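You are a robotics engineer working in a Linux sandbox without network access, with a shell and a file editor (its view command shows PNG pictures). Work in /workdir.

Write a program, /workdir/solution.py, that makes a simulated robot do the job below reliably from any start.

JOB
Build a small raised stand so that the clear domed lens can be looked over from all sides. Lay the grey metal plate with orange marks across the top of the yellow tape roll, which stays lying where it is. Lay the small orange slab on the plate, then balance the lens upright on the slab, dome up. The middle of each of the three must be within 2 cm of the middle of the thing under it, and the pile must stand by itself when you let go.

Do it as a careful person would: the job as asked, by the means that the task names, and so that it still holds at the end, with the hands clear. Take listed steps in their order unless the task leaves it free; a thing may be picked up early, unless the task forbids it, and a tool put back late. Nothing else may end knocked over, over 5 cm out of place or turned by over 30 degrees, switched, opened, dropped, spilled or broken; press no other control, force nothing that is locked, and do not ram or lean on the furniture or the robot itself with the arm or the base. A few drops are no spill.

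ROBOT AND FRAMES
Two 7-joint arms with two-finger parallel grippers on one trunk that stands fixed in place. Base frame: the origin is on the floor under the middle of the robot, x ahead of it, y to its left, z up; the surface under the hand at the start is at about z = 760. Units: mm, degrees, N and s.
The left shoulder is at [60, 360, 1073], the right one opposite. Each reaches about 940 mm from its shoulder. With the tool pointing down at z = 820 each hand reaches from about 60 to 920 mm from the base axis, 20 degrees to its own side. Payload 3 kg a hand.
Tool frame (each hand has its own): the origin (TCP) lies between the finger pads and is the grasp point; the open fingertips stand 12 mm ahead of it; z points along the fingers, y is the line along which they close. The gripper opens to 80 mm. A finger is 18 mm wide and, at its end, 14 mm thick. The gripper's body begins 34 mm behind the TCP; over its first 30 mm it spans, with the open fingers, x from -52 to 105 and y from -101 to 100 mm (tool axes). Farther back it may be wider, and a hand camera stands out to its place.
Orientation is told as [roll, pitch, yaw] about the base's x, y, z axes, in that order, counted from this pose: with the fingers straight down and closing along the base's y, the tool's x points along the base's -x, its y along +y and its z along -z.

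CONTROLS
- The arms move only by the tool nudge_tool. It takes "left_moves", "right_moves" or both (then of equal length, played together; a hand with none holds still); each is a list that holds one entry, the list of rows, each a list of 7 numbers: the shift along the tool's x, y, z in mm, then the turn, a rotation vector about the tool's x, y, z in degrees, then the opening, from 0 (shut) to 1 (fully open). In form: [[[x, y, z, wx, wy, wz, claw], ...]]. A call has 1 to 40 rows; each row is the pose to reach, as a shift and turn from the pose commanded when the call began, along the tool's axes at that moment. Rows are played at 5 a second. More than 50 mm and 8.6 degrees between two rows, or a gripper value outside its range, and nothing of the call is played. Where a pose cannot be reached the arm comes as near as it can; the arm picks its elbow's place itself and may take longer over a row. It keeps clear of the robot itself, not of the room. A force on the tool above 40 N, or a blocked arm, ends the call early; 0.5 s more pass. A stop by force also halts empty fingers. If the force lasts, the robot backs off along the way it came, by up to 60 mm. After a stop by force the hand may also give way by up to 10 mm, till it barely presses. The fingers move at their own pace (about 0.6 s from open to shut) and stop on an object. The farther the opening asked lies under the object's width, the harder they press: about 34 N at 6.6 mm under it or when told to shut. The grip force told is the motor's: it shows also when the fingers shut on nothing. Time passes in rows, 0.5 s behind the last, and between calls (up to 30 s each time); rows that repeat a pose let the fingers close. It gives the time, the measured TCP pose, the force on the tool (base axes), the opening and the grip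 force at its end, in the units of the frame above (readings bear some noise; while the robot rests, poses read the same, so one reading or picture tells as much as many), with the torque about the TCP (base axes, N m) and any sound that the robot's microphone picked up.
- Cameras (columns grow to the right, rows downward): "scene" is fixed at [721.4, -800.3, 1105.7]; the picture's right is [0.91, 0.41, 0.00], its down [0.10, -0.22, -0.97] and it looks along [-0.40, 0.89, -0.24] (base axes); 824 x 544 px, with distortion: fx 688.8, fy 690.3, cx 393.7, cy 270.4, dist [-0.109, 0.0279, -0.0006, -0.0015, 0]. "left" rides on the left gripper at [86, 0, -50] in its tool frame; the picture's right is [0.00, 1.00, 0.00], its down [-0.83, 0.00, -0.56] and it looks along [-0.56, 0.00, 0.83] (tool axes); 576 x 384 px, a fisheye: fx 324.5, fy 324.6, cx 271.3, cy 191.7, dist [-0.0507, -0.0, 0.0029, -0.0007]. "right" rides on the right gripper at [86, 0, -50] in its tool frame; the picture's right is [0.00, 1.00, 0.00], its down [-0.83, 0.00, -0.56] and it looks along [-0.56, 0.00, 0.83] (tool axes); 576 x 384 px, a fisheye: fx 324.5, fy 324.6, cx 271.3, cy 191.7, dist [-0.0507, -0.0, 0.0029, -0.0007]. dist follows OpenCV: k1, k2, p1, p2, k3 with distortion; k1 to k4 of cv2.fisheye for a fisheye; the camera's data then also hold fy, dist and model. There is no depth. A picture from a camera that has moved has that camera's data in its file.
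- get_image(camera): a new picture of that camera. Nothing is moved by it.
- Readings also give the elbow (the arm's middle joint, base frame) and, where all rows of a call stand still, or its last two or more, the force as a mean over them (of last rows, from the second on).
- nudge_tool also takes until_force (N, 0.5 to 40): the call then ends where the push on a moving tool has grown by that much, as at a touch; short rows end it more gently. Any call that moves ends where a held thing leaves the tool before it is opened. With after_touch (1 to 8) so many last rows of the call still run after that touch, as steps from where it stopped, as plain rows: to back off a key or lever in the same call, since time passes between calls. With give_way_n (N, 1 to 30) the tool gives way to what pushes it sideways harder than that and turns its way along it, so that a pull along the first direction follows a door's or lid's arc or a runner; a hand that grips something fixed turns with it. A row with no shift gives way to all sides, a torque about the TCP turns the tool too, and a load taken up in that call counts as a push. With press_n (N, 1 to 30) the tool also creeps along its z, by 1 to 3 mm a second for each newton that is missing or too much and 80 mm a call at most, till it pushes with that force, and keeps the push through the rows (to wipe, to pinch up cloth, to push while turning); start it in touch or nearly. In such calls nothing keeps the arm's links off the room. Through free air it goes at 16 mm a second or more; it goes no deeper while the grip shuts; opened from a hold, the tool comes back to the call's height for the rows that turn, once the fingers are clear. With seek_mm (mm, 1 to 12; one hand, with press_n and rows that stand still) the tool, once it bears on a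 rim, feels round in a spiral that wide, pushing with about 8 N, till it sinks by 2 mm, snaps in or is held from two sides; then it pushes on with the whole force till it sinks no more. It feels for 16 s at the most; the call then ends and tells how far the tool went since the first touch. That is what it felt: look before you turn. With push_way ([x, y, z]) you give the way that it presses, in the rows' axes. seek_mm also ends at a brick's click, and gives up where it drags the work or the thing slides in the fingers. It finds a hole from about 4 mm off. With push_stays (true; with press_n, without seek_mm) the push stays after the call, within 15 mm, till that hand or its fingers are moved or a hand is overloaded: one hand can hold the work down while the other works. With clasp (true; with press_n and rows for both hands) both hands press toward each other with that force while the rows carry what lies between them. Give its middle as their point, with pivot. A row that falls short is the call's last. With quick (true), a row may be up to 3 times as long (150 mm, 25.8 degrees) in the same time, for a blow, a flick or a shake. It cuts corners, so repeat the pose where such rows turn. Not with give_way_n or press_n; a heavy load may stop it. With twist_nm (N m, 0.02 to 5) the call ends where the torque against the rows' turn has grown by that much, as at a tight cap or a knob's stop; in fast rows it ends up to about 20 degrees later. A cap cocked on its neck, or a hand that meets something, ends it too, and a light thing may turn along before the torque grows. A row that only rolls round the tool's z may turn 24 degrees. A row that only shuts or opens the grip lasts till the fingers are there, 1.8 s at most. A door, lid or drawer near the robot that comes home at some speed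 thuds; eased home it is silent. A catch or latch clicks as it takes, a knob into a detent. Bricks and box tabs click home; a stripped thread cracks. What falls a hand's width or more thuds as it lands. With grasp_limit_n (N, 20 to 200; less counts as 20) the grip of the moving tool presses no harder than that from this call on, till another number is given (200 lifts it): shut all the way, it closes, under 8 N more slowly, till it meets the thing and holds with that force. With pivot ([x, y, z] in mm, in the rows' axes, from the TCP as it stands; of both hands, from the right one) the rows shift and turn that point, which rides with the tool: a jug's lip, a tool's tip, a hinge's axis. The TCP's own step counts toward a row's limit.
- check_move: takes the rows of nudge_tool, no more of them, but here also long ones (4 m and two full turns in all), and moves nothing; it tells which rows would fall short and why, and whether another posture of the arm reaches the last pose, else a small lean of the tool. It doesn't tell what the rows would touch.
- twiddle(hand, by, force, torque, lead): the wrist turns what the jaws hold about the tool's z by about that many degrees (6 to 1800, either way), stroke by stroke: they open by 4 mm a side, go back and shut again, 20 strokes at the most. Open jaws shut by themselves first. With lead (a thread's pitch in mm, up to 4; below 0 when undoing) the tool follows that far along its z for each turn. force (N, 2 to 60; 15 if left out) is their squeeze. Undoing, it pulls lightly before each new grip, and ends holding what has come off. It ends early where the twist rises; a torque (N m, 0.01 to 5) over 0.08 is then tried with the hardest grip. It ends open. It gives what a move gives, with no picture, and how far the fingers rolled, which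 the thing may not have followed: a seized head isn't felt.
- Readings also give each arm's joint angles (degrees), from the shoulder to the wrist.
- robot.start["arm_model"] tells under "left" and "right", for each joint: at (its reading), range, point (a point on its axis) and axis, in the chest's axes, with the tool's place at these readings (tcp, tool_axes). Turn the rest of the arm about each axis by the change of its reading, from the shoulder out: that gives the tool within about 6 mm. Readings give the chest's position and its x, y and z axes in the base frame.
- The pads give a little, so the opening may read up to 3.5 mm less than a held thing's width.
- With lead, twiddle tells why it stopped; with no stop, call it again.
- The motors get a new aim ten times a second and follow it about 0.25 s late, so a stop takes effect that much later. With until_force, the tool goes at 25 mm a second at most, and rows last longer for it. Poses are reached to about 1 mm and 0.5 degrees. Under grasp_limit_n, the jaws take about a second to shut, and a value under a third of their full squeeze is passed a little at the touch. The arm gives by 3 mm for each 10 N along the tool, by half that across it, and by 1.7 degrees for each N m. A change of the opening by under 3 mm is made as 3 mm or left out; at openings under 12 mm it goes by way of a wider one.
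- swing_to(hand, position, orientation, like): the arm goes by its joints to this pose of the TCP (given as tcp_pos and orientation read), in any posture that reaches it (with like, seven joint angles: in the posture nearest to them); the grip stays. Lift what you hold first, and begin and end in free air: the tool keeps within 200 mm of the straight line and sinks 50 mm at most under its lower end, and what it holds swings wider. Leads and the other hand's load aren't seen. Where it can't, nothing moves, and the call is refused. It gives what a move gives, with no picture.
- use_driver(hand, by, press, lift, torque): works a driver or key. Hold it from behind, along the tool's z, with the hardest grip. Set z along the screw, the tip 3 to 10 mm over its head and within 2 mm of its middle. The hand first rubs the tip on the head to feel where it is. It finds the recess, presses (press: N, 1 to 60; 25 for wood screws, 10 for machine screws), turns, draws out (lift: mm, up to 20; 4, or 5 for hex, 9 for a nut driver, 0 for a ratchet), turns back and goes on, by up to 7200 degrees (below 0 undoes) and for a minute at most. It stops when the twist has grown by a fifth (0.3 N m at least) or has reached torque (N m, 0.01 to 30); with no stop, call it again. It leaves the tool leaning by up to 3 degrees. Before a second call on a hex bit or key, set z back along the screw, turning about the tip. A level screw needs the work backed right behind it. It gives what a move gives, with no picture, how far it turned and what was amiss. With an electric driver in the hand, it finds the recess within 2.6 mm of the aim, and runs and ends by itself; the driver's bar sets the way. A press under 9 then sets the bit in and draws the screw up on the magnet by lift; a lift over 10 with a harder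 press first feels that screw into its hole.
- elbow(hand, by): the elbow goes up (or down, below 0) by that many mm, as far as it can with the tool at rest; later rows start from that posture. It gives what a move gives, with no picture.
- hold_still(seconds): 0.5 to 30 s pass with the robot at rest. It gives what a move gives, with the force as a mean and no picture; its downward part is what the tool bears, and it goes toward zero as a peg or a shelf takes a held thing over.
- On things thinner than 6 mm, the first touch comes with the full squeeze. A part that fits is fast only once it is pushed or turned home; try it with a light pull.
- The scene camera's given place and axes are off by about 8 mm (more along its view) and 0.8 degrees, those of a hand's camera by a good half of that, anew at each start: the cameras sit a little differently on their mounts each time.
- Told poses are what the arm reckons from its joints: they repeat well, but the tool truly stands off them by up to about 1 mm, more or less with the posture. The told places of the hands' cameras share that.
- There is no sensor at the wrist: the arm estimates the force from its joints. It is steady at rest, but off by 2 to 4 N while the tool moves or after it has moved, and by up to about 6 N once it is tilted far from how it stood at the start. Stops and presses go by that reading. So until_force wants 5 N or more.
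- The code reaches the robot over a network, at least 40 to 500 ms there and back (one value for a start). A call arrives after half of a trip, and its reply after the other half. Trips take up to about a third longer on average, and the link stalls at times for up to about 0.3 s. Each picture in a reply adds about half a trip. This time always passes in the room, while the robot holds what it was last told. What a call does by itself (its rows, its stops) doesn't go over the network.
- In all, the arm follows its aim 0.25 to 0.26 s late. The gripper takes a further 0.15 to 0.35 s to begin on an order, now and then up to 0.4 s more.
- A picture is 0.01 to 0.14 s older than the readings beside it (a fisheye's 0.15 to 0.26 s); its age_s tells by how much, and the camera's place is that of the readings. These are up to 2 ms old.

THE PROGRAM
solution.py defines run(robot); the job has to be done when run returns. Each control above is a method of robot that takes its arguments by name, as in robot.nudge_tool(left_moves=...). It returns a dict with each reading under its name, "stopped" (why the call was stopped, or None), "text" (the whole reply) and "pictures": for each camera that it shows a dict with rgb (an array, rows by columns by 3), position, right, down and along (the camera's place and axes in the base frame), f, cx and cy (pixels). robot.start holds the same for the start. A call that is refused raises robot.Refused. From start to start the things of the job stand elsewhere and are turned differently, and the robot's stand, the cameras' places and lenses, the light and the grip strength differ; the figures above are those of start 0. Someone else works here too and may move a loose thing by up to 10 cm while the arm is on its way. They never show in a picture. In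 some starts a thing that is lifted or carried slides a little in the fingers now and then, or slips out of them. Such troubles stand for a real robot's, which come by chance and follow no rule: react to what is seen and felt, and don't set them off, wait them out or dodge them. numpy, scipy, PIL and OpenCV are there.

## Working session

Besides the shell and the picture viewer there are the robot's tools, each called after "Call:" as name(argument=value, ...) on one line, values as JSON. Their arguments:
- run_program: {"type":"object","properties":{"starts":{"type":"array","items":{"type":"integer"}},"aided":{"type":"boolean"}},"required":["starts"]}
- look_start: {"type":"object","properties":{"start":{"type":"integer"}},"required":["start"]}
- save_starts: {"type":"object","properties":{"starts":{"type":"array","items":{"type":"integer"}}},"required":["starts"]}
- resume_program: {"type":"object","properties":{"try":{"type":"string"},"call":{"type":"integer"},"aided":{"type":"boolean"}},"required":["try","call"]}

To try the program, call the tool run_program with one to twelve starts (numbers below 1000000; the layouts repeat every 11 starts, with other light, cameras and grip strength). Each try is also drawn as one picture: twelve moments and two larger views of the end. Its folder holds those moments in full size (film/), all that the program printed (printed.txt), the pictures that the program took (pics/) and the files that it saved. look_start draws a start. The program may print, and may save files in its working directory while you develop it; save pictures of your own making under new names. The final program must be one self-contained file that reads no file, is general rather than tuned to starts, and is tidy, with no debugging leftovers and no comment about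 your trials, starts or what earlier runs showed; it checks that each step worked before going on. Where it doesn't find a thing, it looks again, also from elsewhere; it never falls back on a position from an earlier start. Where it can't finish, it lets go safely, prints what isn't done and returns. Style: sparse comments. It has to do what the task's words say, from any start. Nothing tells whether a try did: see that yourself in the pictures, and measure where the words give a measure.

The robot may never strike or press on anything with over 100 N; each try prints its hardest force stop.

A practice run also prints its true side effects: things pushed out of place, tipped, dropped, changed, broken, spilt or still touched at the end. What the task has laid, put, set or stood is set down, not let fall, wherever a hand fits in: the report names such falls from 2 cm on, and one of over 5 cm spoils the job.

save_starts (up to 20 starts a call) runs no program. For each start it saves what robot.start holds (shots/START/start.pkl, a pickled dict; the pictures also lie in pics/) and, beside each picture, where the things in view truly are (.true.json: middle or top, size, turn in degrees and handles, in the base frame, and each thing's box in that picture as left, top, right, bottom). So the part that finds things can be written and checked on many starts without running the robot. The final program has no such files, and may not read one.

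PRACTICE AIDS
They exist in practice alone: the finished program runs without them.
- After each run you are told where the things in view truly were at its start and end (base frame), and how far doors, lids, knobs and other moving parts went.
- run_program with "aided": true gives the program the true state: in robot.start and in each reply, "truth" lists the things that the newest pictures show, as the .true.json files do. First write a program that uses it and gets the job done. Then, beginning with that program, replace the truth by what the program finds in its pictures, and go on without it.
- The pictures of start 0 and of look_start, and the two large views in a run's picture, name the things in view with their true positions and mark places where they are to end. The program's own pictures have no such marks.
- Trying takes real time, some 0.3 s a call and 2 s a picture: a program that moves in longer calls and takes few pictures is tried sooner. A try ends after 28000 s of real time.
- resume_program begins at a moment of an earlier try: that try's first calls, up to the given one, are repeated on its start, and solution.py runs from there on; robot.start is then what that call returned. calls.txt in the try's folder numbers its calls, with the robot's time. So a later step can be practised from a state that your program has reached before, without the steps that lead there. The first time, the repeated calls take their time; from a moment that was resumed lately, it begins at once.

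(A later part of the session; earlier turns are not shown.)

View /workdir/runs/027_start2005/film.png

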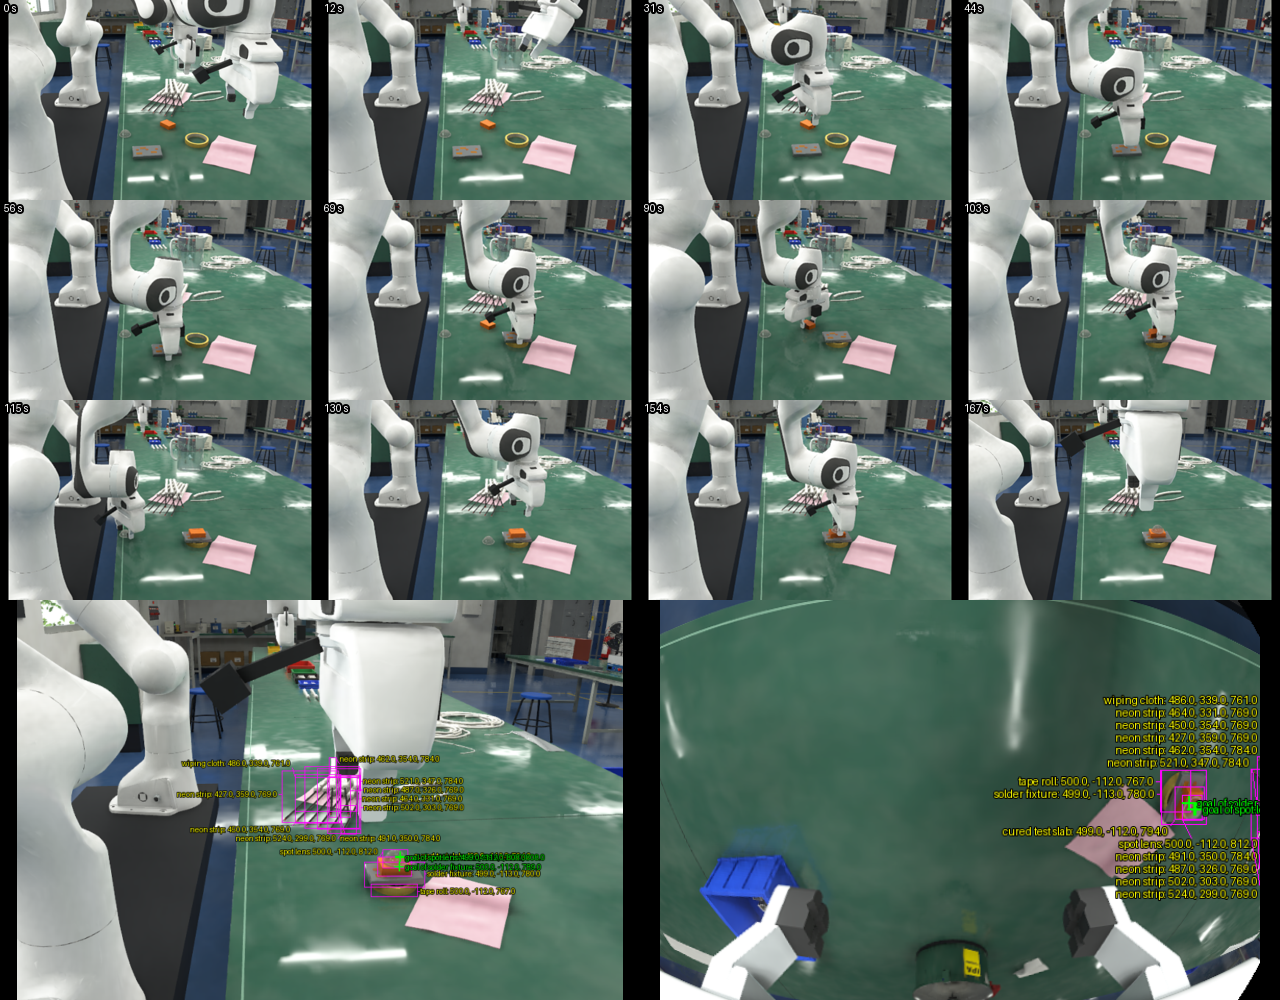

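```bash
cd /workdir && md5sum runs/027_start20*/solution.py | cut -c1-32 | sort | uniq -c && for d in runs/027_start20*; do echo "== $d"; cut -c1-130 $d/printed.txt; done; rm -rf __pycache__
```

```text
     11 42cf4d5c29417575c88fb8be2b9cf7f0
== runs/027_start2001
The plate lies on the tape roll, 2 mm from its middle.
The slab lies on the plate, 1 mm from its middle.
The lens lies on the slab, 1 mm from its middle.
== runs/027_start2002
Looking again: the plate is no longer under the hand.
Looking again: carrying the lens ended early: stopped in row 7 (left hand): the held thing left the tool; the commanded pose is no
The plate lies on the tape roll, 1 mm from its middle.
The slab lies on the plate, 1 mm from its middle.
The lens lies on the slab, 1 mm from its middle.
== runs/027_start2003
The plate lies on the tape roll, 2 mm from its middle.
The slab lies on the plate, 1 mm from its middle.
The lens lies on the slab, 1 mm from its middle.
== runs/027_start2004
The plate lies on the tape roll, 1 mm from its middle.
The slab lies on the plate, 1 mm from its middle.
The lens lies on the slab, 1 mm from its middle.
== runs/027_start2005
Looking again: the plate is no longer under the hand.
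Looking again: carrying the plate ended early: stopped in row 2 (right hand): the held thing left the tool; the commanded pose is 
Looking again: carrying the lens ended early: stopped in row 9 (right hand): the held thing left the tool; the commanded pose is n
The plate lies on the tape roll, 2 mm from its middle.
The slab lies on the plate, 0 mm from its middle.
The lens lies on the slab, 1 mm from its middle.
== runs/027_start2006
Looking again: the plate is no longer under the hand.
The plate lies on the tape roll, 2 mm from its middle.
The slab lies on the plate, 2 mm from its middle.
The lens lies on the slab, 0 mm from its middle.
== runs/027_start2007
The plate lies on the tape roll, 2 mm from its middle.
The slab lies on the plate, 0 mm from its middle.
The lens lies on the slab, 2 mm from its middle.
== runs/027_start2008
The plate lies on the tape roll, 1 mm from its middle.
The slab lies on the plate, 1 mm from its middle.
The lens lies on the slab, 2 mm from its middle.
== runs/027_start2009
Looking again: the lens is no longer under the hand.
The plate lies on the tape roll, 4 mm from its middle.
The slab lies on the plate, 4 mm from its middle.
The lens lies on the slab, 2 mm from its middle.
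== runs/027_start2010
Looking again: the lens is no longer under the hand.
The plate lies on the tape roll, 3 mm from its middle.
The slab lies on the plate, 4 mm from its middle.
The lens lies on the slab, 0 mm from its middle.
== runs/027_start2011
The plate lies on the tape roll, 3 mm from its middle.
The slab lies on the plate, 3 mm from its middle.
The lens lies on the slab, 2 mm from its middle.
```

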